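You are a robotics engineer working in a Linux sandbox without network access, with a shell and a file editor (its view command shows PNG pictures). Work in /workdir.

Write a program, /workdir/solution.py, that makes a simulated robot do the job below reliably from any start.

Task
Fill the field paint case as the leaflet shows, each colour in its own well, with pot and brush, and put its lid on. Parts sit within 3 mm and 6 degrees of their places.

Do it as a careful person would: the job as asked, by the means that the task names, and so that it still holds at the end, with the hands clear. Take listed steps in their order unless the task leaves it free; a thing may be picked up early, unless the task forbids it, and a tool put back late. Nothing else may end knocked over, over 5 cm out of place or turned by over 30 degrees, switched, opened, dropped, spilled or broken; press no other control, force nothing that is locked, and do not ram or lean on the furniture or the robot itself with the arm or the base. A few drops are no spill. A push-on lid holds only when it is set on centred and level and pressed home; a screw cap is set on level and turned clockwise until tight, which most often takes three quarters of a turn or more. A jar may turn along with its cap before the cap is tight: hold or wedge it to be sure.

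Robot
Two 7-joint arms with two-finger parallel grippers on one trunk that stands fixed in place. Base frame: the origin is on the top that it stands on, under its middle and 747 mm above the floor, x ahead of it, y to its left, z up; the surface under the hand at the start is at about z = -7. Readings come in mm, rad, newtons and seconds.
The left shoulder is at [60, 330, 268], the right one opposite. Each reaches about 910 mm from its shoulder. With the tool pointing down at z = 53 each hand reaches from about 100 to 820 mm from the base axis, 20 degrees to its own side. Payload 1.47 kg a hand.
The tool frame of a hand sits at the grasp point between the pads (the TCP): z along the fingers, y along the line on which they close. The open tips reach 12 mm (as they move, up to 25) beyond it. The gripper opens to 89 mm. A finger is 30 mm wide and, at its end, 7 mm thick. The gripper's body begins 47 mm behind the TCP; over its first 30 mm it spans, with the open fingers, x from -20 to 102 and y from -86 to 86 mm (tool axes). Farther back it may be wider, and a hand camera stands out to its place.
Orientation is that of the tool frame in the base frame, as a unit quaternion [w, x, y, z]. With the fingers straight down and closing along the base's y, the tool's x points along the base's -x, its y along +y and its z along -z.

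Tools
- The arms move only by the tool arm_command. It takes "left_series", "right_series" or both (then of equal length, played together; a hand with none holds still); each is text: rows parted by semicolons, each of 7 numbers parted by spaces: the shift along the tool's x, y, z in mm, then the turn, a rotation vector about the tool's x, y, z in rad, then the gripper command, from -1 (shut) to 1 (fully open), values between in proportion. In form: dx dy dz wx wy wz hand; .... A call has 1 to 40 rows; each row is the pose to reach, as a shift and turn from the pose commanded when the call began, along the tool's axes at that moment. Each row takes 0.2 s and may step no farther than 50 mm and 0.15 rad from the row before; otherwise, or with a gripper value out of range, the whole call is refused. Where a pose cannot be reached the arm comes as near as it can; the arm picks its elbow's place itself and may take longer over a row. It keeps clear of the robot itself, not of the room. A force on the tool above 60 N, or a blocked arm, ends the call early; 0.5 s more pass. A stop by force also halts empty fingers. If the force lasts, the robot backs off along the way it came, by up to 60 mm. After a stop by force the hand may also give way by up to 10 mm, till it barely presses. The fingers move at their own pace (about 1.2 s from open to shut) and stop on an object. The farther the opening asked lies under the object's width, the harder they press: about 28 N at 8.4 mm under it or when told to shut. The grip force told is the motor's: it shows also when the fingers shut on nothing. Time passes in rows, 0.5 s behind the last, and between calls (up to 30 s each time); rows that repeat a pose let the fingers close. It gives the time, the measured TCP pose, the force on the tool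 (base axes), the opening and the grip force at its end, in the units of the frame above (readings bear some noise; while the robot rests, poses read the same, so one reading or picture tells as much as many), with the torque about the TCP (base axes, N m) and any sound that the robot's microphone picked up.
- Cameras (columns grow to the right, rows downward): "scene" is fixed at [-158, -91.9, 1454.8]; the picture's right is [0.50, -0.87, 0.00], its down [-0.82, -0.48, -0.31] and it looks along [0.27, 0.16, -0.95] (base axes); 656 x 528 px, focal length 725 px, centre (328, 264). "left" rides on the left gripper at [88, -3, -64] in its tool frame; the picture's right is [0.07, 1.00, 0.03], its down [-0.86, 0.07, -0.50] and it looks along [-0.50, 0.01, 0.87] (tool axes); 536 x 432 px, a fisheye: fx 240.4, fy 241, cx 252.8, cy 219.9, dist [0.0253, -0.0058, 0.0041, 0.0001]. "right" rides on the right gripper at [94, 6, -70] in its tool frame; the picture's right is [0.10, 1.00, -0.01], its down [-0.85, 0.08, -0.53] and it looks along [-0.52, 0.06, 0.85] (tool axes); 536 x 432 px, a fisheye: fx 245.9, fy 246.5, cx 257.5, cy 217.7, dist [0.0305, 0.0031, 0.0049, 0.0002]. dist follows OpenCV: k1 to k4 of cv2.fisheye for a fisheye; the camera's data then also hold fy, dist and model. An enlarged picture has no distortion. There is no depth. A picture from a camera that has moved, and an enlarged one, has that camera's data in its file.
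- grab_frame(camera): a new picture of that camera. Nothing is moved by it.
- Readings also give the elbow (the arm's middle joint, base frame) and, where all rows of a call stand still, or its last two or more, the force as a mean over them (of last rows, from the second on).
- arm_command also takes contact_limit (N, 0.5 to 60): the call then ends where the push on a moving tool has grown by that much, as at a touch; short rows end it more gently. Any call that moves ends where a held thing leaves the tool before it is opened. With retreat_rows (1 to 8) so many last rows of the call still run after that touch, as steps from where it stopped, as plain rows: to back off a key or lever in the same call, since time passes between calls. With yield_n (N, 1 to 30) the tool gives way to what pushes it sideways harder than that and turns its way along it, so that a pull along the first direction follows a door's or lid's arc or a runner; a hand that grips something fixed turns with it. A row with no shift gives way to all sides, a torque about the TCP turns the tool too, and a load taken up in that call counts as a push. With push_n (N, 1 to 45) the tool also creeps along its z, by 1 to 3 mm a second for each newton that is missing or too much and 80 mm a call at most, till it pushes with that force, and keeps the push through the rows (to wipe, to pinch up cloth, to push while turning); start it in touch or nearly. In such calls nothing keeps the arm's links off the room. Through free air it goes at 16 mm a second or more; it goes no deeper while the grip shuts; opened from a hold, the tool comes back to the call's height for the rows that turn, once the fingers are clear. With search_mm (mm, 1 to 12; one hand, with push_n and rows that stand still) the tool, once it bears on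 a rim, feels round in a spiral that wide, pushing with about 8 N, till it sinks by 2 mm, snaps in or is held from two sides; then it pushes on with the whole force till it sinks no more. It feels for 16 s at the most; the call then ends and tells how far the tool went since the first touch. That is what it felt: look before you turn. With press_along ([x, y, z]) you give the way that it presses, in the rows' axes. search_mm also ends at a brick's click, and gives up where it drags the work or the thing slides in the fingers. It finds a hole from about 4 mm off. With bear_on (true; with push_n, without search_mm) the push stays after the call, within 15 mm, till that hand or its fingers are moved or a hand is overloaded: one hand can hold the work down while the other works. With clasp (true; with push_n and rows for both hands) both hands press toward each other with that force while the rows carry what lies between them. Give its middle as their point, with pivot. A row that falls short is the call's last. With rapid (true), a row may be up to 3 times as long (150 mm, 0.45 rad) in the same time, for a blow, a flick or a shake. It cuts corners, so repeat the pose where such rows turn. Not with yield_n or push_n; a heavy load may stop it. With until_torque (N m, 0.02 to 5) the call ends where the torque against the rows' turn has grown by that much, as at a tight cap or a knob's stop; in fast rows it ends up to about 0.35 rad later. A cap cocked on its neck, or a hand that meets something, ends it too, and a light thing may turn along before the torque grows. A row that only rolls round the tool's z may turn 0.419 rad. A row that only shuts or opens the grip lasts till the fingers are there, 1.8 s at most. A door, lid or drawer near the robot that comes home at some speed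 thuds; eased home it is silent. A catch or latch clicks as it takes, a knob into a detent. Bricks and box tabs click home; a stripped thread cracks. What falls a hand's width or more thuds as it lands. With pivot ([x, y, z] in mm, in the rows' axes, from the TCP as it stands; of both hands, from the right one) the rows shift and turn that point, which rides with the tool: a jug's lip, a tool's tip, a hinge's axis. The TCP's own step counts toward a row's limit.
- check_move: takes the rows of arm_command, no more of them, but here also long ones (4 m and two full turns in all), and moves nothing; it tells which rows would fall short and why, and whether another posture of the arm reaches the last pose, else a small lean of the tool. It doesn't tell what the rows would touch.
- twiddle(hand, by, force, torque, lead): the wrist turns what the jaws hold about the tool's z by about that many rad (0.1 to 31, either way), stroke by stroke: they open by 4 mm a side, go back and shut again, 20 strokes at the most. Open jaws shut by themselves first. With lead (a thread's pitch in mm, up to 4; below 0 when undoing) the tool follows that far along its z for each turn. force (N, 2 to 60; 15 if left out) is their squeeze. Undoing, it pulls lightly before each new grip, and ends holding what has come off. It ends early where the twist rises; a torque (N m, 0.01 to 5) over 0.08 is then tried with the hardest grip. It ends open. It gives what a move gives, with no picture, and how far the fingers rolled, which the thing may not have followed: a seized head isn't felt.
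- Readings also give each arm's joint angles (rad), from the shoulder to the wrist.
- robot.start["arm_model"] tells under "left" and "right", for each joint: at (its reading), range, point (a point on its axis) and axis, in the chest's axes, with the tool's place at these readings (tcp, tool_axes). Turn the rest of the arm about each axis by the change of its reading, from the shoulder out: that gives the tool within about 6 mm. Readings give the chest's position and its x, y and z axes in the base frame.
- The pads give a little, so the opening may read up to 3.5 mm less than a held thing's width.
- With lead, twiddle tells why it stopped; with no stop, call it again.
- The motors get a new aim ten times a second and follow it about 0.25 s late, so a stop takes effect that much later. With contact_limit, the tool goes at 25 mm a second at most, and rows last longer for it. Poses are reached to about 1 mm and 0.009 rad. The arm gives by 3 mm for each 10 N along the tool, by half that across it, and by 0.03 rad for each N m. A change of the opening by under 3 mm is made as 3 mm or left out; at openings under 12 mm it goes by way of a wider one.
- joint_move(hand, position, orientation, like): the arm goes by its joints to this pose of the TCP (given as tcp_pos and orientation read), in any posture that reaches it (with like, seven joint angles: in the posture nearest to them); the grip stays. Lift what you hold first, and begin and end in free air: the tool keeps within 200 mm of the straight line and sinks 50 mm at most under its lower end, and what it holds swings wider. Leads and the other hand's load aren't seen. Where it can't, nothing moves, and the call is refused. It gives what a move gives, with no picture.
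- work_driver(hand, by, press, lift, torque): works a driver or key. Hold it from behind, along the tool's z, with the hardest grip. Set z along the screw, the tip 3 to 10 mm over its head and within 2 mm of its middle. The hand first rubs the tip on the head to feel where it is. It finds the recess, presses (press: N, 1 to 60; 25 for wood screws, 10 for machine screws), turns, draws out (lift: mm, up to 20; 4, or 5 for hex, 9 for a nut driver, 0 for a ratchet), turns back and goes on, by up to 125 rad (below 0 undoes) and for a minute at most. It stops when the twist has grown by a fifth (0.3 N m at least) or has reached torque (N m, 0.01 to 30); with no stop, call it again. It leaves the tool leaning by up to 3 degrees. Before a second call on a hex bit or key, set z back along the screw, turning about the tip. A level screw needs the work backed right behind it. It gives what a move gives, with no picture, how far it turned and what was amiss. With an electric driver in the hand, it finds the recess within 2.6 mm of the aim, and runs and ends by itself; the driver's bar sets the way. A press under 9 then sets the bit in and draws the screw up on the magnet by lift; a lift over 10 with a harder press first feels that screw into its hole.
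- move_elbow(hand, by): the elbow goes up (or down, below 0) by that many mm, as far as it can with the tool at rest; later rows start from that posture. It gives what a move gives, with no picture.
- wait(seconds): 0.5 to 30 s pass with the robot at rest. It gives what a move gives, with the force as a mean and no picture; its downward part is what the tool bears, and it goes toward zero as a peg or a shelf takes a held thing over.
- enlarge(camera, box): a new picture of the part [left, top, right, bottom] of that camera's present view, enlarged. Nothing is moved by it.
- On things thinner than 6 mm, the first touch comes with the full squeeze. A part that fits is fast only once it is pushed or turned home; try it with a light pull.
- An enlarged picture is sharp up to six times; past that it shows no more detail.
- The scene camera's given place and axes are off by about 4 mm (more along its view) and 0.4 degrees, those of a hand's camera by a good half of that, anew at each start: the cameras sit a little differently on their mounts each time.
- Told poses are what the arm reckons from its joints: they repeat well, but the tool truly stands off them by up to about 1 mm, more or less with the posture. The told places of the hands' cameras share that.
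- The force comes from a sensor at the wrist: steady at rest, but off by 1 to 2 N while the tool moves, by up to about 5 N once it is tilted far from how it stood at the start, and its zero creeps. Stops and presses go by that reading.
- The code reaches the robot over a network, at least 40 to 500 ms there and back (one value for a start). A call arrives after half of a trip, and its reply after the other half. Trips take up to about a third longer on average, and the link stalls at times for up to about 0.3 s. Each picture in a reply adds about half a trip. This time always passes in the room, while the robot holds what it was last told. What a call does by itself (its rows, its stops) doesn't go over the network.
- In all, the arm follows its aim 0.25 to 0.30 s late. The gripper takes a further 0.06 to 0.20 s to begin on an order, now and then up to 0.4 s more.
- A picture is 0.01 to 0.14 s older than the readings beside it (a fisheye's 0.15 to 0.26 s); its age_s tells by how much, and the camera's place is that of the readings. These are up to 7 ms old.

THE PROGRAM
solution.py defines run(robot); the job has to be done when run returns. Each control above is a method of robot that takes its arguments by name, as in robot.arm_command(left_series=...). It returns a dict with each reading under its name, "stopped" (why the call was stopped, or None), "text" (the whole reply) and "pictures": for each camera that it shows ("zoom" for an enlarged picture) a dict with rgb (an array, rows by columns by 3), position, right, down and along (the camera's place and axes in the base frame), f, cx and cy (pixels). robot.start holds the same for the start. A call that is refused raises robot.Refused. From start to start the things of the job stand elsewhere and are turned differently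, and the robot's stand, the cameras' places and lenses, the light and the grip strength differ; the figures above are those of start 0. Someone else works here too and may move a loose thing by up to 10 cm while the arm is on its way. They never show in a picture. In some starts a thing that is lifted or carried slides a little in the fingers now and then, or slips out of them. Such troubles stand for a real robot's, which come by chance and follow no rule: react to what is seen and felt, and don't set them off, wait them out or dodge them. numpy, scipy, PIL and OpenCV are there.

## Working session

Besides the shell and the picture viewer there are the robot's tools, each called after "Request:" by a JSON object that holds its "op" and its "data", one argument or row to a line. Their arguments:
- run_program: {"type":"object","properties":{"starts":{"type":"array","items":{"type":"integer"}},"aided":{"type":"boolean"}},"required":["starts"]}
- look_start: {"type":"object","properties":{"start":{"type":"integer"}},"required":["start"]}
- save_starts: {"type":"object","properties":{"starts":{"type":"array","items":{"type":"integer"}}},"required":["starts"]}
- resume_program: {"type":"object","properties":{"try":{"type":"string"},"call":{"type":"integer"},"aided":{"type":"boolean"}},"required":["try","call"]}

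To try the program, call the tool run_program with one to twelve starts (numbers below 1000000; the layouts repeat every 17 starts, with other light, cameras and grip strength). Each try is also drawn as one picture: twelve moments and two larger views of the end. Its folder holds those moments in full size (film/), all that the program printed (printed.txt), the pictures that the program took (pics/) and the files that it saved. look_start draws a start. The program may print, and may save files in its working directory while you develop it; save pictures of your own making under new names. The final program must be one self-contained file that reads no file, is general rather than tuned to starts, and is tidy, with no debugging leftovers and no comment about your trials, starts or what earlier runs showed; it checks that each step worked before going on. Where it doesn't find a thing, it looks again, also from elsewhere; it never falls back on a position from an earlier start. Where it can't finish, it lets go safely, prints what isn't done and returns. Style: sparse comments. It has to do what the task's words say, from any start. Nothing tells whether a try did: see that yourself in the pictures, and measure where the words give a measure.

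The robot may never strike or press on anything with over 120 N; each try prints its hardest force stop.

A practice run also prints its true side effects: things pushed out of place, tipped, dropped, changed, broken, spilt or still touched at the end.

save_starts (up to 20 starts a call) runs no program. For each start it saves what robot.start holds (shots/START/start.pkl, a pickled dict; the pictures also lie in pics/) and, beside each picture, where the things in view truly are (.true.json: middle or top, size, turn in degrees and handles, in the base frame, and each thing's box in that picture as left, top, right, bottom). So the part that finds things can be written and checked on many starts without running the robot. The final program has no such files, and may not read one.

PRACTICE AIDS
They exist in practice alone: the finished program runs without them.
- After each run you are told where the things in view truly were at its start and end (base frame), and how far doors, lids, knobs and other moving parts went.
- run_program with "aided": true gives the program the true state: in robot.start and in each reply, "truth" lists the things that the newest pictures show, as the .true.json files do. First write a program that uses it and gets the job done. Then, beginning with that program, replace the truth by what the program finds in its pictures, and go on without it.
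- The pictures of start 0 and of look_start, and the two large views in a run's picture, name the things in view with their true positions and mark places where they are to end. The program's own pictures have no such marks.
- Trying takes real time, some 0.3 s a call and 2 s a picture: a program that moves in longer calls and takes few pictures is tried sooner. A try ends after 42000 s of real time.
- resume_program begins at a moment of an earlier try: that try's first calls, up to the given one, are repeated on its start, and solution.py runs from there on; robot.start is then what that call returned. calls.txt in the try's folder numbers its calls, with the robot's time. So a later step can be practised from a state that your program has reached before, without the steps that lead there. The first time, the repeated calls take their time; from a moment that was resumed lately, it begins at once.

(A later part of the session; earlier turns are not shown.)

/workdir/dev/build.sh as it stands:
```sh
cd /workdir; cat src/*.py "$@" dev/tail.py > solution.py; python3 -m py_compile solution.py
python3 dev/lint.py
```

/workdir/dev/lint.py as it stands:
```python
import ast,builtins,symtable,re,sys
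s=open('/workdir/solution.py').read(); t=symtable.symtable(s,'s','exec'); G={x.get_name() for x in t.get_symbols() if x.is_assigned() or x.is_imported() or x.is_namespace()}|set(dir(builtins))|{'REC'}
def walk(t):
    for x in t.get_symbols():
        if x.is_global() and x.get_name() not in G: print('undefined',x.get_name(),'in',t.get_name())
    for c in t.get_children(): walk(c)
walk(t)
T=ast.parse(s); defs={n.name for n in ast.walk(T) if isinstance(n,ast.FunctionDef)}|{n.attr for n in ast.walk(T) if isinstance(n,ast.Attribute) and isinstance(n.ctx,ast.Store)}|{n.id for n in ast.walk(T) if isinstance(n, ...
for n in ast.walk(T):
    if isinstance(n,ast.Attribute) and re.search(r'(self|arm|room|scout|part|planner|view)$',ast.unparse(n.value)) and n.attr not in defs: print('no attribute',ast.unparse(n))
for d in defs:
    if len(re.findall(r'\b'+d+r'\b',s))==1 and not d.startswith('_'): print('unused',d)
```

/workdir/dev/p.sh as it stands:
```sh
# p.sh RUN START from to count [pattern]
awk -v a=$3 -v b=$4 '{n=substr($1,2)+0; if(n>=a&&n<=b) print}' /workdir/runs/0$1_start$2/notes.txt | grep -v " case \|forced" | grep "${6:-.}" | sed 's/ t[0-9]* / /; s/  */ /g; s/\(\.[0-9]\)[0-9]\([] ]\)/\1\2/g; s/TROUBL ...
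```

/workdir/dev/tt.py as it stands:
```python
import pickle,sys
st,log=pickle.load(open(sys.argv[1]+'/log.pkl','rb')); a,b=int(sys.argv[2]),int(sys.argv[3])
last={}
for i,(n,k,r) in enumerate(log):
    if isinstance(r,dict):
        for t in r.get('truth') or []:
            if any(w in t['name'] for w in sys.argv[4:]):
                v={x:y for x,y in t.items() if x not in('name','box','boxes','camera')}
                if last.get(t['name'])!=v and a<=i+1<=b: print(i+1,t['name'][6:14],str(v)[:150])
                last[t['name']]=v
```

Request:
{"op": "run_program", "data": {
  "starts": [4,8,13,15],
  "aided": true
}}

```text
start 4: the program ran to its end; ended at 535 s after 430 calls; force stops 0; side effects: none; picture: runs/036_start4/film.png
truly, at the start (base frame, mm): large yellow paint pan middle [389.0, 401.0, 0.0], turned 159.0 degrees; large orange paint pan middle [370.0, 269.0, 10.0], turned 69.0 degrees; large red paint pan middle [217.0, 200.0, 0.0], turned 163.0 degrees; large pink paint pan middle [230.0, -280.0, 10.0], turned 127.0 degrees; large purple paint pan middle [60.0, -137.0, 0.0], turned -80.0 degrees; large blue paint pan middle [188.0, 126.0, 0.0], turned -58.0 degrees; large teal paint pan middle [249.0, -357.0, 10.0], turned 13.0 degrees; large green paint pan middle [229.0, -167.0, 10.0], turned -103.0 degrees; large beige paint pan middle [119.0, -155.0, 0.0], turned -150.0 degrees; large brown paint pan middle [298.0, 346.0, 10.0], turned -120.0 degrees; large grey paint pan middle [192.0, 24.0, 0.0], turned 75.0 degrees; large black paint pan middle [395.0, 308.0, 10.0], turned 151.0 degrees; steel water pot middle [528.0, 263.0, 14.0], turned -63.0 degrees; red travel brush middle [450.0, 114.0, 15.0],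 turned 83.0 degrees; paint case lid middle [408.0, -262.0, 19.0], turned 83.0 degrees; paint work board middle [368.0, -13.0, 4.0], turned -97.0 degrees
truly, at the end (base frame, mm): large yellow paint pan middle [389.0, 401.0, 0.0], turned 159.0 degrees; large orange paint pan middle [370.0, 269.0, 10.0], turned 69.0 degrees; large red paint pan middle [217.0, 200.0, 0.0], turned 163.0 degrees; large pink paint pan middle [230.0, -280.0, 10.0], turned 127.0 degrees; large purple paint pan middle [60.0, -137.0, 0.0], turned -80.0 degrees; large blue paint pan middle [188.0, 126.0, 0.0], turned -58.0 degrees; large teal paint pan middle [249.0, -357.0, 10.0], turned 13.0 degrees; large green paint pan middle [229.0, -167.0, 10.0], turned -103.0 degrees; large beige paint pan middle [119.0, -155.0, 0.0], turned -150.0 degrees; large brown paint pan middle [298.0, 346.0, 10.0], turned -120.0 degrees; large grey paint pan middle [192.0, 24.0, 0.0], turned 75.0 degrees; large black paint pan middle [395.0, 308.0, 10.0], turned 151.0 degrees; steel water pot middle [311.0, -57.0, 19.0], turned -117.0 degrees; red travel brush middle [450.0, 114.0, 15.0], turned 83.0 degrees; paint case lid middle [408.0, -262.0, 19.0], turned 83.0 degrees; folded teal t-shirt middle [213.0, 722.0, 25.0], turned -96.0 degrees
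Not done. Not in place: pan 1, pan 2, pan 3, pan 4, pan 5, pan 6, pan 7, pan 8, pan 9, pan 10, pan 11, pan 12, brush, lid
real 615 s, cpu 39 s, 277 MB

start 8: the program ran to its end; ended at 570 s after 461 calls; force stops 0; side effects: none; picture: runs/036_start8/film.png
truly, at the start (base frame, mm): large yellow paint pan middle [169.0, 200.0, 1.0], turned 5.0 degrees; large orange paint pan middle [207.0, 142.0, 1.0], turned -131.0 degrees; large red paint pan middle [448.0, 385.0, 11.0], turned 105.0 degrees; large pink paint pan middle [309.0, 310.0, 11.0], turned 75.0 degrees; large purple paint pan middle [179.0, 13.0, 1.0], turned 177.0 degrees; large blue paint pan middle [394.0, 353.0, 11.0], turned -106.0 degrees; large teal paint pan middle [210.0, -182.0, 11.0], turned -95.0 degrees; large green paint pan middle [85.0, -21.0, 1.0], turned -162.0 degrees; large beige paint pan middle [135.0, -31.0, 1.0], turned -154.0 degrees; large brown paint pan middle [212.0, -280.0, 11.0], turned -110.0 degrees; large grey paint pan middle [302.0, 258.0, 11.0], turned 1.0 degrees; large black paint pan middle [207.0, 316.0, 1.0], turned 122.0 degrees; steel water pot middle [496.0, 349.0, 15.0], turned 107.0 degrees; red travel brush middle [471.0, 148.0, 16.0], turned 77.0 degrees; paint case lid middle [377.0, -257.0, 20.0], turned 78.0 degrees; paint work board middle [374.0, 28.0, 5.0], turned -103.0 degrees
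truly, at the end (base frame, mm): large yellow paint pan middle [169.0, 200.0, 1.0], turned 5.0 degrees; large orange paint pan middle [207.0, 142.0, 1.0], turned -131.0 degrees; large red paint pan middle [448.0, 385.0, 11.0], turned 105.0 degrees; large pink paint pan middle [309.0, 310.0, 11.0], turned 75.0 degrees; large purple paint pan middle [179.0, 13.0, 1.0], turned 177.0 degrees; large blue paint pan middle [394.0, 353.0, 11.0], turned -106.0 degrees; large teal paint pan middle [210.0, -182.0, 11.0], turned -95.0 degrees; large green paint pan middle [85.0, -21.0, 1.0], turned -162.0 degrees; large beige paint pan middle [135.0, -31.0, 1.0], turned -154.0 degrees; large brown paint pan middle [212.0, -280.0, 11.0], turned -110.0 degrees; large grey paint pan middle [302.0, 258.0, 11.0], turned 1.0 degrees; large black paint pan middle [207.0, 316.0, 1.0], turned 122.0 degrees; steel water pot middle [313.0, -10.0, 20.0], turned 84.0 degrees; red travel brush middle [471.0, 148.0, 16.0], turned 77.0 degrees; paint case lid middle [377.0, -257.0, 20.0], turned 78.0 degrees; folded teal t-shirt middle [297.0, 776.0, 26.0], turned -102.0 degrees
Not done. Not in place: pan 1, pan 2, pan 3, pan 4, pan 5, pan 6, pan 7, pan 8, pan 9, pan 10, pan 11, pan 12, brush, lid
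real 658 s, cpu 50 s, 277 MB

start 13: the program ran to its end; ended at 464 s after 346 calls; force stops 0; side effects: none; picture: runs/036_start13/film.png
truly, at the start (base frame, mm): large yellow paint pan middle [340.0, 212.0, 15.0], turned -11.0 degrees; large orange paint pan middle [361.0, -422.0, 15.0], turned -48.0 degrees; large red paint pan middle [218.0, 215.0, 15.0], turned -30.0 degrees; large pink paint pan middle [229.0, -302.0, 5.0], turned -82.0 degrees; large purple paint pan middle [234.0, -244.0, 5.0], turned -90.0 degrees; large blue paint pan middle [124.0, -6.0, 5.0], turned 102.0 degrees; large teal paint pan middle [334.0, 278.0, 10.0], turned -136.0 degrees; large green paint pan middle [364.0, -342.0, 15.0], turned -138.0 degrees; large beige paint pan middle [210.0, -63.0, 5.0], turned -159.0 degrees; large brown paint pan middle [242.0, 83.0, 15.0], turned -144.0 degrees; large grey paint pan middle [331.0, -283.0, 15.0], turned 31.0 degrees; large black paint pan middle [188.0, 249.0, 5.0], turned -89.0 degrees; steel water pot middle [464.0, 165.0, 19.0], turned -179.0 degrees; red travel brush middle [436.0, 37.0, 21.0], turned -79.0 degrees; paint case lid middle [517.0, -349.0, 24.0], turned 108.0 degrees; field paint case middle [326.0, -90.0, 23.0], turned -79.0 degrees
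truly, at the end (base frame, mm): large yellow paint pan middle [340.0, 212.0, 15.0], turned -11.0 degrees; large orange paint pan middle [361.0, -422.0, 15.0], turned -48.0 degrees; large red paint pan middle [218.0, 215.0, 15.0], turned -30.0 degrees; large pink paint pan middle [229.0, -302.0, 5.0], turned -82.0 degrees; large purple paint pan middle [234.0, -244.0, 5.0], turned -90.0 degrees; large blue paint pan middle [124.0, -6.0, 5.0], turned 102.0 degrees; large teal paint pan middle [334.0, 279.0, 10.0], turned -135.0 degrees; large green paint pan middle [364.0, -342.0, 15.0], turned -138.0 degrees; large beige paint pan middle [210.0, -63.0, 5.0], turned -159.0 degrees; large brown paint pan middle [242.0, 83.0, 15.0], turned -144.0 degrees; large grey paint pan middle [331.0, -283.0, 15.0], turned 31.0 degrees; large black paint pan middle [188.0, 249.0, 5.0], turned -89.0 degrees; steel water pot middle [357.0, -169.0, 24.0], turned 52.0 degrees; red travel brush middle [436.0, 37.0, 21.0], turned -79.0 degrees; paint case lid middle [517.0, -349.0, 24.0], turned 108.0 degrees; teal t-shirt middle [312.0, 484.0, 29.0], its own corners (two of the hem, then the upper outer ends) [[232.0, 490.0, 1.0], [306.0, 454.0, 4.0], [316.0, 398.0, 0.0], [241.0, 561.0, 0.0]], the middle of its top edge [413.0, 478.0, 8.0], 18% lying open
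Not done. Not in place: pan 1, pan 2, pan 3, pan 4, pan 5, pan 6, pan 7, pan 8, pan 9, pan 10, pan 11, pan 12, brush, lid
real 531 s, cpu 34 s, 289 MB

start 15: the program ran to its end; ended at 617 s after 471 calls; force stops 0; side effects: none; picture: runs/036_start15/film.png
truly, at the start (base frame, mm): large yellow paint pan middle [287.0, 334.0, 13.0], turned -17.0 degrees; large orange paint pan middle [238.0, -257.0, 13.0], turned 31.0 degrees; large red paint pan middle [327.0, 306.0, 13.0], turned 49.0 degrees; large pink paint pan middle [119.0, -210.0, 2.0], turned -6.0 degrees; large purple paint pan middle [304.0, -327.0, 13.0], turned -42.0 degrees; large blue paint pan middle [59.0, 83.0, 2.0], turned 153.0 degrees; large teal paint pan middle [284.0, 253.0, 13.0], turned -44.0 degrees; large green paint pan middle [169.0, -304.0, 2.0], turned -112.0 degrees; large beige paint pan middle [184.0, 314.0, 13.0], turned 22.0 degrees; large brown paint pan middle [244.0, -353.0, 13.0], turned 142.0 degrees; large grey paint pan middle [226.0, -214.0, 13.0], turned -52.0 degrees; large black paint pan middle [234.0, 366.0, 8.0], turned -169.0 degrees; steel water pot middle [358.0, 240.0, 17.0], turned 61.0 degrees; red travel brush middle [401.0, 110.0, 18.0], turned 94.0 degrees; paint case lid middle [440.0, -300.0, 22.0], turned 93.0 degrees; paint work board middle [343.0, -39.0, 7.0], turned -86.0 degrees
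truly, at the end (base frame, mm): large yellow paint pan middle [287.0, 334.0, 13.0], turned -17.0 degrees; large orange paint pan middle [238.0, -257.0, 13.0], turned 31.0 degrees; large red paint pan middle [327.0, 306.0, 13.0], turned 49.0 degrees; large pink paint pan middle [119.0, -210.0, 2.0], turned -6.0 degrees; large purple paint pan middle [304.0, -327.0, 13.0], turned -42.0 degrees; large blue paint pan middle [59.0, 83.0, 2.0], turned 153.0 degrees; large teal paint pan middle [284.0, 253.0, 13.0], turned -44.0 degrees; large green paint pan middle [169.0, -304.0, 2.0], turned -112.0 degrees; large beige paint pan middle [184.0, 314.0, 13.0], turned 22.0 degrees; large brown paint pan middle [244.0, -353.0, 13.0], turned 142.0 degrees; large grey paint pan middle [226.0, -214.0, 13.0], turned -52.0 degrees; large black paint pan middle [233.0, 366.0, 8.0], turned -168.0 degrees; steel water pot middle [293.0, -96.0, 22.0], turned -145.0 degrees; red travel brush middle [401.0, 110.0, 18.0], turned 94.0 degrees; paint case lid middle [440.0, -300.0, 22.0], turned 93.0 degrees; teal t-shirt middle [326.0, 561.0, 26.0], its own corners (two of the hem, then the upper outer ends) [[247.0, 576.0, -2.0], [317.0, 532.0, 1.0], [320.0, 475.0, -3.0], [264.0, 646.0, -3.0]], the middle of its top edge [425.0, 544.0, 5.0], 18% lying open
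Not done. Not in place: pan 1, pan 2, pan 3, pan 4, pan 5, pan 6, pan 7, pan 8, pan 9, pan 10, pan 11, pan 12, brush, lid
real 707 s, cpu 45 s, 298 MB
```

```bash
cd /workdir; for s in 4 8 13 15; do sh dev/p.sh 36 $s 0 9999 70 "TRUTH\|tumbled\|stopover\|T \|TROUB\|SEATED\|Trace" | sed 's/stopover \[.*\]/s/; s/SEATED\(.*\) \[.*/OK\1/; s/^#[0-9]* s/s/; s/(array.*float64//; s/TRUTH \[.*\]/TRUE/' | tr '\n' ';'; echo; python3 dev/tt.py runs/036_start$s 0 9999 pot | tail -1 | cut -c1-130; done
```

```text
s 120.0 100.00;#193 TRUE 90;s 130.0 30.00;#217 TRUE 180;#240 tumbled 0.7 (178.55830091219886));s 120.0 100.00;#278 T the pot is not where it was;#317 OK pot;s 180.0 0.00;s 120.0 100.00;#366 TRUE 0;#385 T the pot is not where it was;#426 OK pot;;
419 water po {'centre': [311.0, -57.0, 19.0], 'size': [38.0, 38.0, 20.0], 'yaw': -117.0, 'tilt': 0, 'foot_top_z': [9.0, 29.0]}
s 120.0 100.00;#196 TRUE 90;s 130.0 30.00;#221 TRUE 180;#245 tumbled 0.7 (177.1759640379904));s 120.0 100.00;#283 T the pot is not where it was;#322 OK pot;s 180.0 0.00;s 120.0 100.00;#371 TRUE 90;#393 tumbled 0.8 (89.74186747440163));s 130.0 30.00;#457 OK pot;;
450 water po {'centre': [313.0, -10.0, 20.0], 'size': [38.0, 38.0, 20.0], 'yaw': 84.0, 'tilt': 0, 'foot_top_z': [10.0, 30.0]}
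s 120.0 100.00;#190 TRUE 0;#204 T the pot lies otherwise than it seemed;#252 OK pot;s 180.0 0.00;s 120.0 100.00;#302 TRUE 0;#342 OK pot;;
336 water po {'centre': [357.0, -169.0, 24.0], 'size': [38.0, 38.0, 20.0], 'yaw': 52.0, 'tilt': 0, 'foot_top_z': [14.0, 34.0]}
s 120.0 100.00;#181 TRUE 90;s 130.0 30.00;#206 TRUE 180;#229 tumbled 0.6 (176.6549539990283));s 120.0 100.00;#267 T the pot is not where it was;#290 T stopped in row 4 (left hand): the held thing left the tool; the commanded pose is now the measured one;#331 OK pot;s 180.0 0.00;s 120.0 100.00;#380 TRUE 90;#402 tumbled 0.8 (90.00593018057141));s 130.0 30.00;#467 OK pot;;
462 water po {'centre': [293.0, -96.0, 22.0], 'size': [40.0, 40.0, 21.0], 'yaw': -145.0, 'tilt': 0, 'foot_top_z': [12.0, 33.0]}
```

```bash
cd /workdir && cp -r src dev/src_036 && sh dev/build.sh dev/exp7.py
```

```text
(no output)
```

Request:
{"op": "run_program", "data": {
  "starts": [3,5,8,12],
  "aided": true
}}

```text
start 3: the program ran to its end; ended at 1535 s after 1273 calls; force stops 0; side effects: none; picture: runs/037_start3/film.png
truly, at the start (base frame, mm): large yellow paint pan middle [233.0, -176.0, 10.0], turned -52.0 degrees; large orange paint pan middle [299.0, 305.0, 10.0], turned 5.0 degrees; large red paint pan middle [109.0, 70.0, 0.0], turned 79.0 degrees; large pink paint pan middle [206.0, 263.0, 10.0], turned -130.0 degrees; large purple paint pan middle [115.0, -179.0, 0.0], turned 153.0 degrees; large blue paint pan middle [250.0, 332.0, 10.0], turned 104.0 degrees; large teal paint pan middle [225.0, 183.0, 10.0], turned -78.0 degrees; large green paint pan middle [230.0, -300.0, 0.0], turned 165.0 degrees; large beige paint pan middle [299.0, -181.0, 10.0], turned 10.0 degrees; large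 brown paint pan middle [169.0, 366.0, 0.0], turned 101.0 degrees; large grey paint pan middle [159.0, 30.0, 0.0], turned 7.0 degrees; large black paint pan middle [376.0, -329.0, 10.0], turned 121.0 degrees; steel water pot middle [354.0, 240.0, 14.0], turned 51.0 degrees; red travel brush middle [402.0, 131.0, 16.0], turned -80.0 degrees; paint case lid middle [476.0, -249.0, 19.0], turned -80.0 degrees; teal t-shirt middle [283.0, 577.0, 24.0], its own corners (two of the hem, then the upper outer ends) [[202.0, 584.0, -5.0], [277.0, 547.0, -2.0], [286.0, 491.0, -5.0], [213.0, 655.0, -5.0]], the middle of its top edge [384.0, 570.0, 3.0], 18% lying open
truly, at the end (base frame, mm): large yellow paint pan middle [311.0, 112.0, 15.0], turned -79.0 degrees; large orange paint pan middle [316.0, 85.0, 15.0], turned -79.0 degrees; large red paint pan middle [321.0, 59.0, 15.0], turned 101.0 degrees; large pink paint pan middle [326.0, 33.0, 15.0], turned 101.0 degrees; large purple paint pan middle [330.0, 6.0, 15.0], turned -79.0 degrees; large blue paint pan middle [335.0, -20.0, 15.0], turned 101.0 degrees; large teal paint pan middle [261.0, 102.0, 15.0], turned -79.0 degrees; large green paint pan middle [266.0, 76.0, 15.0], turned -79.0 degrees; large beige paint pan middle [270.0, 50.0, 15.0], turned 101.0 degrees; large brown paint pan middle [275.0, 23.0, 15.0], turned 101.0 degrees; large grey paint pan middle [281.0, -3.0, 15.0], turned -79.0 degrees; large black paint pan middle [285.0, -30.0, 15.0], turned -79.0 degrees; steel water pot middle [319.0, -74.0, 19.0], turned 68.0 degrees; red travel brush middle [233.0, 29.0, 15.0], turned -79.0 degrees; paint case lid middle [288.0, 8.0, 40.0], turned -79.0 degrees; teal t-shirt middle [283.0, 577.0, 24.0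], its own corners (two of the hem, then the upper outer ends) [[202.0, 584.0, -5.0], [277.0, 547.0, -2.0], [286.0, 491.0, -5.0], [213.0, 655.0, -5.0]], the middle of its top edge [384.0, 570.0, 3.0], 18% lying open
Done: the case is filled and its lid is on.
real 1584 s, cpu 88 s, 274 MB

start 5: the program ran to its end; ended at 513 s after 479 calls; force stops 0; side effects: none; picture: runs/037_start5/film.png
truly, at the start (base frame, mm): large yellow paint pan middle [264.0, 305.0, 11.0], turned -152.0 degrees; large orange paint pan middle [297.0, 218.0, 11.0], turned -67.0 degrees; large red paint pan middle [117.0, 101.0, 0.0], turned 67.0 degrees; large pink paint pan middle [198.0, -206.0, 0.0], turned 164.0 degrees; large purple paint pan middle [348.0, 212.0, 11.0], turned 167.0 degrees; large blue paint pan middle [163.0, 179.0, 0.0], turned 122.0 degrees; large teal paint pan middle [318.0, -373.0, 11.0], turned 41.0 degrees; large green paint pan middle [103.0, -229.0, 0.0], turned 116.0 degrees; large beige paint pan middle [191.0, -117.0, 0.0], turned 173.0 degrees; large brown paint pan middle [178.0, 251.0, 11.0], turned -153.0 degrees; large grey paint pan middle [336.0, -231.0, 11.0], turned -111.0 degrees; large black paint pan middle [336.0, -275.0, 11.0], turned -98.0 degrees; steel water pot middle [387.0, 311.0, 15.0], turned 26.0 degrees; red travel brush middle [426.0, 118.0, 14.0], turned 111.0 degrees; paint case lid middle [463.0, -286.0, 20.0], turned 103.0 degrees; paint work board middle [369.0, -42.0, 5.0], turned -83.0 degrees
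truly, at the end (base frame, mm): large yellow paint pan middle [328.0, 87.0, 16.0], turned -83.0 degrees; large orange paint pan middle [332.0, 60.0, 16.0], turned -83.0 degrees; large red paint pan middle [334.0, 34.0, 16.0], turned 97.0 degrees; large pink paint pan middle [338.0, 7.0, 16.0], turned 97.0 degrees; large purple paint pan middle [342.0, 13.0, 38.0], turned 99.0 degrees; large blue paint pan middle [163.0, 179.0, 0.0], turned 122.0 degrees; large teal paint pan middle [318.0, -373.0, 11.0], turned 41.0 degrees; large green paint pan middle [103.0, -229.0, 0.0], turned 116.0 degrees; large beige paint pan middle [191.0, -117.0, 0.0], turned 173.0 degrees; large brown paint pan middle [178.0, 251.0, 11.0], turned -153.0 degrees; large grey paint pan middle [336.0, -231.0, 11.0], turned -111.0 degrees; large black paint pan middle [336.0, -275.0, 11.0], turned -98.0 degrees; steel water pot middle [387.0, 311.0, 15.0], turned 26.0 degrees; red travel brush middle [426.0, 116.0, 14.0], turned 110.0 degrees; paint case lid middle [463.0, -286.0, 20.0], turned 103.0 degrees; teal t-shirt middle [325.0, 557.0, 24.0], its own corners (two of the hem, then the upper outer ends) [[246.0, 568.0, -4.0], [318.0, 527.0, -1.0], [323.0, 471.0, -5.0], [260.0, 639.0, -5.0]], the middle of its top edge [426.0, 544.0, 3.0], 18% lying open
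Leaving the pan 5 for now: the pan 5 is nowhere to be seen
Stopping: experiment ends at pan 5
Not done. Not in place: pan 5, pan 6, pan 7, pan 8, pan 9, pan 10, pan 11, pan 12, brush, pot, lid
real 599 s, cpu 41 s, 273 MB

start 8: the program ran to its end; ended at 1563 s after 1276 calls; force stops 0; side effects: none; picture: runs/037_start8/film.png
truly, at the start (base frame, mm): large yellow paint pan middle [169.0, 200.0, 1.0], turned 5.0 degrees; large orange paint pan middle [207.0, 142.0, 1.0], turned -131.0 degrees; large red paint pan middle [448.0, 385.0, 11.0], turned 105.0 degrees; large pink paint pan middle [309.0, 310.0, 11.0], turned 75.0 degrees; large purple paint pan middle [179.0, 13.0, 1.0], turned 177.0 degrees; large blue paint pan middle [394.0, 353.0, 11.0], turned -106.0 degrees; large teal paint pan middle [210.0, -182.0, 11.0], turned -95.0 degrees; large green paint pan middle [85.0, -21.0, 1.0], turned -162.0 degrees; large beige paint pan middle [135.0, -31.0, 1.0], turned -154.0 degrees; large brown paint pan middle [212.0, -280.0, 11.0], turned -110.0 degrees; large grey paint pan middle [302.0, 258.0, 11.0], turned 1.0 degrees; large black paint pan middle [207.0, 316.0, 1.0], turned 122.0 degrees; steel water pot middle [496.0, 349.0, 15.0], turned 107.0 degrees; red travel brush middle [471.0, 148.0, 16.0], turned 77.0 degrees; paint case lid middle [377.0, -257.0, 20.0], turned 78.0 degrees; paint work board middle [374.0, 28.0, 5.0], turned -103.0 degrees
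truly, at the end (base frame, mm): large yellow paint pan middle [382.0, 162.0, 16.0], turned -103.0 degrees; large orange paint pan middle [376.0, 136.0, 16.0], turned 77.0 degrees; large red paint pan middle [370.0, 109.0, 16.0], turned 77.0 degrees; large pink paint pan middle [363.0, 83.0, 16.0], turned -104.0 degrees; large purple paint pan middle [358.0, 58.0, 16.0], turned -103.0 degrees; large blue paint pan middle [351.0, 31.0, 16.0], turned 77.0 degrees; large teal paint pan middle [333.0, 173.0, 16.0], turned -103.0 degrees; large green paint pan middle [327.0, 147.0, 16.0], turned -103.0 degrees; large beige paint pan middle [321.0, 121.0, 16.0], turned -103.0 degrees; large brown paint pan middle [315.0, 95.0, 16.0], turned -103.0 degrees; large grey paint pan middle [308.0, 69.0, 16.0], turned -103.0 degrees; large black paint pan middle [302.0, 43.0, 16.0], turned -103.0 degrees; steel water pot middle [314.0, -11.0, 20.0], turned 46.0 degrees; red travel brush middle [278.0, 117.0, 16.0], turned -103.0 degrees; paint case lid middle [319.0, 76.0, 41.0], turned 77.0 degrees; folded teal t-shirt middle [297.0, 776.0, 26.0], turned -102.0 degrees
Done: the case is filled and its lid is on.
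real 1611 s, cpu 88 s, 276 MB

start 12: the program ran to its end; ended at 1022 s after 961 calls; force stops 0; side effects: none; picture: runs/037_start12/film.png
truly, at the start (base frame, mm): large yellow paint pan middle [304.0, -396.0, 7.0], turned -125.0 degrees; large orange paint pan middle [187.0, -324.0, -4.0], turned -153.0 degrees; large red paint pan middle [319.0, 166.0, 7.0], turned -106.0 degrees; large pink paint pan middle [166.0, 269.0, 7.0], turned 140.0 degrees; large purple paint pan middle [257.0, -340.0, 7.0], turned 121.0 degrees; large blue paint pan middle [104.0, 58.0, -4.0], turned -11.0 degrees; large teal paint pan middle [273.0, -280.0, 7.0], turned 44.0 degrees; large green paint pan middle [173.0, 198.0, 7.0], turned 1.0 degrees; large beige paint pan middle [168.0, -146.0, -4.0], turned -175.0 degrees; large brown paint pan middle [275.0, -225.0, 7.0], turned 88.0 degrees; large grey paint pan middle [255.0, 137.0, 7.0], turned 66.0 degrees; large black paint pan middle [294.0, 255.0, 7.0], turned 47.0 degrees; steel water pot middle [389.0, 177.0, 11.0], turned 98.0 degrees; red travel brush middle [388.0, 75.0, 12.0], turned -80.0 degrees; paint case lid middle [439.0, -308.0, 15.0], turned 110.0 degrees; paint work board middle [347.0, -69.0, 1.0], turned -80.0 degrees
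truly, at the end (base frame, mm): large yellow paint pan middle [302.0, 56.0, 11.0], turned -80.0 degrees; large orange paint pan middle [306.0, 31.0, 11.0], turned -80.0 degrees; large red paint pan middle [311.0, 5.0, 11.0], turned -80.0 degrees; large pink paint pan middle [316.0, -20.0, 11.0], turned 101.0 degrees; large purple paint pan middle [321.0, -46.0, 11.0], turned 101.0 degrees; large blue paint pan middle [326.0, -71.0, 11.0], turned -79.0 degrees; large teal paint pan middle [254.0, 47.0, 11.0], turned 100.0 degrees; large green paint pan middle [258.0, 22.0, 11.0], turned 101.0 degrees; large beige paint pan middle [263.0, -4.0, 11.0], turned 101.0 degrees; large brown paint pan middle [268.0, -29.0, 11.0], turned 101.0 degrees; large grey paint pan middle [272.0, -55.0, 11.0], turned 100.0 degrees; large black paint pan middle [277.0, -81.0, 11.0], turned 101.0 degrees; steel water pot middle [389.0, 177.0, 11.0], turned 98.0 degrees; red travel brush middle [239.0, -20.0, 15.0], turned -85.0 degrees; paint case lid middle [439.0, -308.0, 15.0], turned 110.0 degrees; teal t-shirt middle [270.0, 527.0, 21.0], its own corners (two of the hem, then the upper outer ends) [[190.0, 534.0, -8.0], [265.0, 497.0, -5.0], [273.0, 441.0, -8.0], [201.0, 605.0, -8.0]], the middle of its top edge [372.0, 520.0, 0.0], 18% lying open
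Not done. Not in place: brush, pot, lid
.seated
                      ~~~~~~~~^~~~~~~~~~~~~~
TypeError: can't multiply sequence by non-int of type 'numpy.bool'

real 1108 s, cpu 78 s, 280 MB
```

```bash
cd /workdir; wc -l src/*.py; cat src/i_job.py
```

```text
   179 src/a_core.py
   186 src/b_view.py
   185 src/c_arm.py
   136 src/d_shapes.py
   194 src/e_find.py
   302 src/f_parts.py
   276 src/g_room.py
   315 src/h_scout.py
   376 src/i_job.py
  2149 total
# ---------------------------------------------------------------- the job

class Job:
    def __init__(self, robot):
        self.room = Room([Arm(robot, "right"), Arm(robot, "left")])
        self.scout, self.planner = Scout(self.room), Planner(self.room)
        self.pans, self.taken_out, self.bumps = [], [], []
        self.corner_sides = np.array([(1, 1), (-1, -1), (1, -1), (-1, 1)], float)

    def insist(self, step, *arguments):
        """Do a step of the preparation; after trouble, find the case anew and start it over."""
        for _ in range(4):
            try:
                if self.room.case_in_doubt:
                    self.scout.find_case()
                return step(*arguments)
            except Trouble as trouble:
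                self.recover(trouble)
                self.room.case_in_doubt = True
        raise GiveUp("the work place cannot be made out")

    def calibrate_both(self):
        room = self.room
        better, other = sorted(room.arms, key=lambda arm: abs(norm((room.case.p - arm.shoulder)[:2]) - 430))
        self.scout.calibrate(better)
        self.scout.calibrate(other, room.scale)

    def prepare(self):
        room, scout = self.room, self.scout
        self.insist(self.calibrate_both)
        colours, tip_to_pot = self.insist(scout.read_leaflet)
        self.pans = [Pan(number, room.scale, colour) for number, colour in enumerate(colours)]
        room.parts = self.pans + [Brush(room.scale, tip_to_pot), Pot(room.scale), Lid(room.scale)]
        sightings = self.insist(scout.survey)
        costs = np.array([np.minimum(self.colour_costs(seen), 40) - 20 * seen.quality for seen in sightings]).reshape(-1, len(WELLS))
        for found, number in zip(*linear_sum_assignment(costs)):
            pan, seen = self.pans[number], sightings[found]
            scout.record(pan, seen)
            note("assign", pan.name, pan.pose.p, pan.pose.tilt, seen.quality, seen.colour, pan.colour)

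    def colour_costs(self, seen):
        if seen.colour is None:
            return np.full(len(self.pans), 12.0)
        return colour_gaps([seen.colour], [pan.colour for pan in self.pans])[0]

    def could_be(self, part, seen):
        """Whether the sighting is of this part rather than of another pan."""
        if not isinstance(part, Pan):
            return True
        costs = self.colour_costs(seen)
        taken = any(norm(self.room.place(pan).p - seen.pose.p) < 8 for pan in self.pans if not pan.lost and pan is not part)
        return not taken and costs[self.pans.index(part)] < costs.min() + 4

    def sighting(self, arm, part, give=NEARBY):
        return next((seen for seen in self.scout.examine(arm, part, part.pose, give) if self.could_be(part, seen)), None)

    def believe(self, part, seen):
        if seen is None:
            part.lost = True
            raise Trouble(f"the {part.name} is not where it was")
        self.scout.record(part, seen)

    def see(self, arm, part):
        """Look closely where the part should be."""
        self.believe(part, self.sighting(arm, part))

    def study(self, part):
        """Look at the part aslant, from as many sides as it takes."""
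        looks = (self.sighting(arm, part) for arm in self.scout.aslant(part.pose.p, norm(part.high)))
        sightings = list(itertools.islice(filter(None, looks), part.looks))
        self.believe(part, part.crossed(sightings) if sightings else None)

    def look_about(self, target, kinds, look=LOOKS[0]):
        """Gives the parts of these kinds that turn up around the target, at places where none was known."""
        for part, seen in self.scout.scan(np.maximum(target, [100, -2e3, -2e3]), kinds, *look)[1]:
            seen = self.scout.cross_check(part, seen) if isinstance(part, Pan) else seen
            if seen and isinstance(part, Pan) and not (part.lost and self.could_be(part, seen)):
                part = None if seen.colour is None else self.pans[self.colour_costs(seen).argmin()]
            if seen and part and not part.seated:
                self.scout.record(part, seen)
                yield part

    def search(self, part):
        """Look for a lost part, first near its last place, then over the whole table."""
        room, scout = self.room, self.scout
        last = (part.pose or room.case).at_height(room.board_top).p
        first, second = (sorted(scout.table_places(again), key=lambda place: norm(place - last)) for again in (False, True))
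        for places, looks in (([last], LOOKS), (first, LOOKS[:1]), (second, LOOKS[1:])):
            if any(part in self.look_about(place, [part], look) for place in places for look in looks):
                return
            if isinstance(part, Pot) and any(scout.find_tumbled(part, place) for place in places):
                return
        raise GiveUp(f"the {part.name} is nowhere to be seen")

    def choose_grip(self, part):
        barred = []
        for grip in self.planner.grips_for(part):
            arm, tool = grip.arm, part.pose @ grip.tool
            if any(arm is other and tool.near(pose, 8, 8) for other, pose in barred):
                continue
            if self.room.route(arm, tool.backed(HOVER)):
                self.scout.park(self.room.other(arm))
                if all(arm.may_stand(pose, max(grip.width + 24, 50)) for pose in (tool, tool.backed(HOVER))):
                    return grip
            note("no stand", arm.name, grip.cost)
            barred.append((arm, tool))
        part.failed_poses = []
        raise Cramped(f"there is no room to take the {part.name}")

    def make_room(self, part):
        """Take the nearest neighbour of a hemmed-in part away."""
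        def gap(other):
            return clearance(blocks(other.boxes, self.room.place(other)), blocks(part.boxes, part.pose))

        others = [other for other in self.room.parts[:-1] if other is not part and not other.lost and gap(other) < 15]
        if others:
            other = min(others, key=gap)
            self.taken_out += [other] * other.seated
            other.pose, other.seated, other.felt_home = self.room.place(other), False, False
            self.set_down(self.pick(other))

    def pick(self, part):
        """Take the part; gives the arm that holds it, or None if it sits in its place already."""
        grip = self.choose_grip(part)
        arm, planned = grip.arm, part.pose
        note("grip", part.name, arm.name, grip.cost, grip.width, grip.spread, rel(Pose(R=FINGERS_DOWN), grip.tool))
        part.failed_poses.append((arm, planned @ grip.tool))
        arm.grip(max(grip.width + 24, 50))
        if not self.scout.travel(arm, (planned @ grip.tool).backed(HOVER)):
            raise Trouble(f"there is no way to the {part.name}")
        if not (part.felt_home and part.near_seat(self.room.case, 6, 8)):
            self.see(arm, part)
        elif self.confirm(arm, part):
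            return None
        part.pose = part.like(part.pose, planned)
        if not planned.near(part.pose, 8, 8):
            part.failed_poses.pop()
            raise Trouble(f"the {part.name} lies otherwise than it seemed")
        tool = self.planner.corrected(part, grip, planned)
        if tool is None or not arm.can_follow([tool.backed(20), tool]):
            raise Trouble(f"the {arm.name} hand cannot get at the {part.name}")
        arm.opening, part.felt_home = grip.width + 2 * grip.spread, False
        arm.move(tool.backed(22), tool.backed(22))
        arm.approach(tool)
        arm.grip(0)
        note("gap", arm.gap, arm.force)
        if not part.thickness - 3.5 < arm.gap < grip.width + 3:
            arm.grip(grip.width + 2 * grip.spread)
            raise Trouble(f"the fingers missed the {part.name}")
        part.failed_poses.pop()
        arm.part, arm.held, arm.width = part, grip.tool.inv, grip.width
        arm.move(tool + 6 * Z, tool + HOVER * Z, mm=10)
        return arm

    def see_held(self, arm):
        """Look how the part sits in the fingers. A hand that takes pans too deeply learns to stay higher."""
        part = arm.part
        arm.pause()
        view = arm.look(part.surroundings(arm.pose @ arm.held), masked=False)
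        guess = view.tool @ arm.held
        seen = part.fit_held(view, guess, view.tool @ Pose((tip_reach(arm.width) - 4) * Z))
        note("held", part.name, seen.quality, rel(guess, part.like(seen.pose, guess)), arm.gap)
        if seen.quality > part.likely:
            arm.held = view.tool.inv @ part.like(seen.pose, guess)
            if isinstance(part, Pan):
                arm.overreach = np.clip(arm.overreach + np.clip((seen.pose.p - guess.p)[2] / 2, -0.5, 0.8), 0.0, 2.0)
        if arm.gap < part.thickness - 3.5:
            raise Trouble(f"the {part.name} has slipped out")
        return seen.quality > part.likely and abs(arm.gap - arm.width) < 3.5

    def let_go(self, arm, spread):
        arm.part.pose, arm.part = arm.pose @ arm.held, None
        arm.grip(arm.width + 2 * spread)
        arm.move(arm.aim.backed(10), arm.aim.backed(HOVER), mm=10)
        arm.grip(max(arm.width + 24, 50))

    def set_down(self, arm):
        """Put the held part on a free spot of the board, to take it anew."""
        part = arm.part
        options = self.planner.stopovers(arm, part, arm.held, arm.width)
        tool = next((tool for tool in options if self.scout.travel(arm, tool + 45 * Z)), None)
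        if tool is None:
            raise Trouble(f"there is no place to set the {part.name} down")
        note("stopover", tool.p, tool.tilt, (tool @ arm.held).tilt)
        part.failed_poses.append((arm, tool))
        arm.approach(tool + 6 * Z)
        arm.move(tool + -3 * Z, mm=1.5, contact_limit=3)
        part.failed_poses.pop()
        part.stopovers[arm] += 1
        self.let_go(arm, 6.0)

    def seat(self, arm):
        """Carry the held part over its seat and put it in; tells whether it can go in as it is held."""
        room, part, steady = self.room, arm.part, False
        for _ in range(4):
            seating = self.planner.seating(arm, part, arm.held, arm.width)
            if seating is None:
                break
            place, held, case = room.case @ seating[1], arm.held, room.case
            hover = place @ held.inv @ Pose(part.vantage)
            there = arm.aim.near(hover, 12, 6)
            if steady and there:
                self.insert(arm, place)
                return True
            if not (there or self.scout.travel(arm, hover)) or not self.see_held(arm):
                break
            self.scout.see_case(arm)
            steady = held.near(arm.held, 3, 4) and case.near(room.case, 6, 3)
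        return False

    def choose_way_in(self, arm, place):
        """The corners take turns to go first, where the fingers have room by the walls."""
        def spare(way):
            fingers = np.concatenate([blocks(finger_boxes(arm.gap), pose) for pose in way])
            return clearance(fingers, self.room.case_walls(), 0.5)

        self.corner_sides = np.roll(self.corner_sides, 1, 0)
        ways = [[place @ pose @ arm.held.inv for pose in arm.part.way_in(sides)] for sides in self.corner_sides]
        ways.sort(key=spare, reverse=True)
        return next(filter(arm.can_follow, ways), ways[0])

    def insert(self, arm, place):
        part = arm.part
        entry, *path = self.choose_way_in(arm, place)

        def stands_out():
            foot = corners(part.low, part.high * [1, 1, 0] + part.low * Z)
            return ((place.inv @ arm.pose @ arm.held)(foot) - foot)[:, 2].mean()

        arm.approach(entry)
        arm.move(*path, mm=0.8, degrees=1.5)
        note("insert", part.name, stands_out(), arm.force, rel(place, arm.pose @ arm.held))
        if stands_out() > 1.5:
            arm.move(*[place.spun(yaw) @ place.inv @ path[-1] for yaw in (2, -2, 0)], degrees=0.7)
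            note("wiggle", stands_out(), arm.force, rel(place, arm.pose @ arm.held))
        if stands_out() > part.depth - 1.9:
            raise Trouble(f"the {part.name} did not go in")
        if part.push:
            arm.move(path[-1] + -0.7 * part.push * Z, mm=1.0, contact_limit=max(part.push - arm.force[2], 3.0))
            note("pressed", stands_out(), arm.force, arm.gap)
            arm.move(arm.aim.at_height(arm.pose.p[2]), mm=3.0)
        part.felt_home = True
        self.let_go(arm, 2.5)
        self.confirm(arm, part)

    def confirm(self, arm, part):
        """Look whether the part sits in its place."""
        if not isinstance(part, Lid):
            self.scout.see_case(arm)
        part.pose = part.like(self.room.case @ part.seat, part.pose)
        self.see(arm, part)
        part.seated = part.sits(self.room.case)
        note("SEATED" if part.seated else "ASKEW", part.name, rel(self.room.case @ part.seat, part.like(part.pose, self.room.case @ part.seat)))
        return part.seated

    def recover(self, trouble):
        """Note what has left the fingers, and lift the hands clear."""
        print(f"Trying again: {trouble}")
        note("TROUBLE", str(trouble))
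        for arm in self.room.arms:
            if arm.parked:
                continue
            if isinstance(trouble, Bump):
                self.bumps.append(arm.pose.at_height(self.room.board_top).p)
            with suppress(Trouble):
                arm.play([arm.aim] * 4)
            if arm.part and arm.gap < arm.part.thickness - 3.5:
                arm.part.pose, arm.part.lost, arm.part = arm.pose @ arm.held, True, None
            with suppress(Trouble):
                if not arm.back_out() and clearance(arm.body(arm.aim), self.room.keep_out(arm)) < 0:
                    arm.move(arm.aim + 25 * Z if arm.part else arm.aim.backed(25), mm=10)

    def try_once(self, part, look_first):
        room = self.room
        arm = room.carrier
        if room.case_in_doubt and not (arm and isinstance(part, Lid)):
            with suppress(Trouble):
                self.scout.find_case()
        if arm is None:
            if room.case_in_doubt:
                raise GiveUp("the case is nowhere to be seen")
            while self.bumps:
                list(self.look_about(self.bumps.pop(), room.parts[len(WELLS) - 1:]))
            if part.lost:
                self.search(part)
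                look_first = not isinstance(part, Pan) and part.pose.tilt < 70
            if look_first:
                self.study(part)
            try:
                arm = self.pick(part)
            except Cramped:
                part.cramps += 1
                if part.cramps % 2 == 0:
                    self.make_room(part)
                part.lost = True
                raise
        if arm and (room.case_in_doubt or not self.seat(arm)):
            self.see_held(arm)
            self.set_down(arm)

    def put_in(self, part):
        try:
            for attempt in range(14):
                if part.seated:
                    return
                try:
                    self.try_once(part, attempt > 0 or isinstance(part, Brush))
                except Trouble as trouble:
                    self.recover(trouble)
        except GiveUp as reason:
            print(f"Leaving the {part.name} for now: {reason}")
        self.empty_hands()

    def empty_hands(self):
        arm = self.room.carrier
        with suppress(Trouble):
            if arm:
                self.set_down(arm)
        with suppress(Trouble):
            if arm and arm.part:
                arm.move(arm.aim.at_height(self.room.table_top), mm=4.0, contact_limit=3)
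        with suppress(Trouble):
            if arm and arm.part:
                self.let_go(arm, 3.0)

    def inspect(self, parts):
        """Look from above whether these parts still sit in their places."""
        room = self.room
        arm = self.scout.face(room.case.p, 190, pitches=(-10, 0, -20, 10, 20, -30))
        if arm is None:
            raise Trouble("no camera gets above the case")
        self.scout.see_case(arm)
        for part in parts:
            part.pose = room.place(part)
            seen = self.sighting(arm, part, RESTING)
            if seen:
                self.scout.record(part, seen)
            part.seated = bool(seen) and part.sits(room.case)
            note("inspect", part.name, "ok" if part.seated else "ASKEW", rel(room.case @ part.seat, part.like(part.pose, room.case @ part.seat)))

    def work(self):
        self.prepare()
        *contents, lid = self.room.parts
        for last_round in (False, False, False, True):
            for part in contents:
                self.put_in(part)
                while self.taken_out:
                    self.put_in(self.taken_out.pop())
            if not last_round:
                self.insist(self.inspect, [part for part in contents if part.seated])
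            if all(part.seated for part in contents):
                self.put_in(lid)
                return

    def finish(self):
        self.empty_hands()
        for arm in self.room.arms:
            with suppress(Trouble):
                self.scout.park(arm)
        missing = [part.name for part in self.room.parts if not part.seated]
        if not self.room.parts:
            print("Not done: nothing has been put into the case.")
        elif missing:
            print("Not done. Not in place: " + ", ".join(missing))
        else:
            print("Done: the case is filled and its lid is on.")


def run(robot):
    job = Job(robot)
    try:
        job.work()
    except (GiveUp, robot.Refused) as reason:
        print(f"Stopping: {reason}")
    finally:
        job.finish()
```

```bash
cd /workdir; tail -40 runs/037_start12/notes.txt | cut -c1-220; cat runs/037_start12/printed.txt | tail -20
```

```text
#947 t996 exam brush [238.03 -20.85   6.25] 0.86 0.00 [-0.2 -0.   0.   0.   0.   0. ]
#951 t1000 exam brush [237.99 -20.6    6.25] 0.84 0.00 [ 3.5  5.3  0.  -0.   0.  -0.2]
#955 t1005 exam brush [237.99 -20.6    6.25] 0.79 0.00 [-3.7 -4.5  0.  -0.   0.   0.1]
#959 t1008 exam brush [237.99 -20.6    6.25] 0.84 0.00 [ 5.  -3.   0.  -0.   0.   0.1]
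#959 t1008 crossed 3 [238.32 -19.71  15.03] 0.94 [-4.4 -4.9  8.8 -0.   0.   0.2] [-29, 29, 21]
#961 t1022 Traceback (most recent call last):
  File "solution.py", line 2063, in try_once
    arm = self.pick(part)
  File "solution.py", line 1897, in pick
    grip = self.choose_grip(part)
  File "solution.py", line 1881, in choose_grip
    raise Cramped(f"there is no room to take the {part.name}")
<run_path>.Cramped: there is no room to take the brush

During handling of the above exception, another exception occurred:

Traceback (most recent call last):
  File "solution.py", line 2215, in run
    try: _run(REC)
         ~~~~^^^^^
  File "solution.py", line 2145, in run
    job.work()
    ~~~~~~~~^^
  File "solution.py", line 2119, in work
    self.put_in(part)
    ~~~~~~~~~~~^^^^^^
  File "solution.py", line 2177, in put_in
    _put(self, part)
    ~~~~^^^^^^^^^^^^
  File "solution.py", line 2080, in put_in
    self.try_once(part, attempt > 0 or isinstance(part, Brush))
    ~~~~~~~~~~~~~^^^^^^^^^^^^^^^^^^^^^^^^^^^^^^^^^^^^^^^^^^^^^^
  File "solution.py", line 2067, in try_once
    self.make_room(part)
    ~~~~~~~~~~~~~~^^^^^^
  File "solution.py", line 1891, in make_room
    self.taken_out += [other] * other.seated
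                      ~~~~~~~~^~~~~~~~~~~~~~
TypeError: can't multiply sequence by non-int of type 'numpy.bool'

Not done. Not in place: brush, pot, lid
.seated
                      ~~~~~~~~^~~~~~~~~~~~~~
TypeError: can't multiply sequence by non-int of type 'numpy.bool'

real 1108 s, cpu 78 s, 280 MB
```

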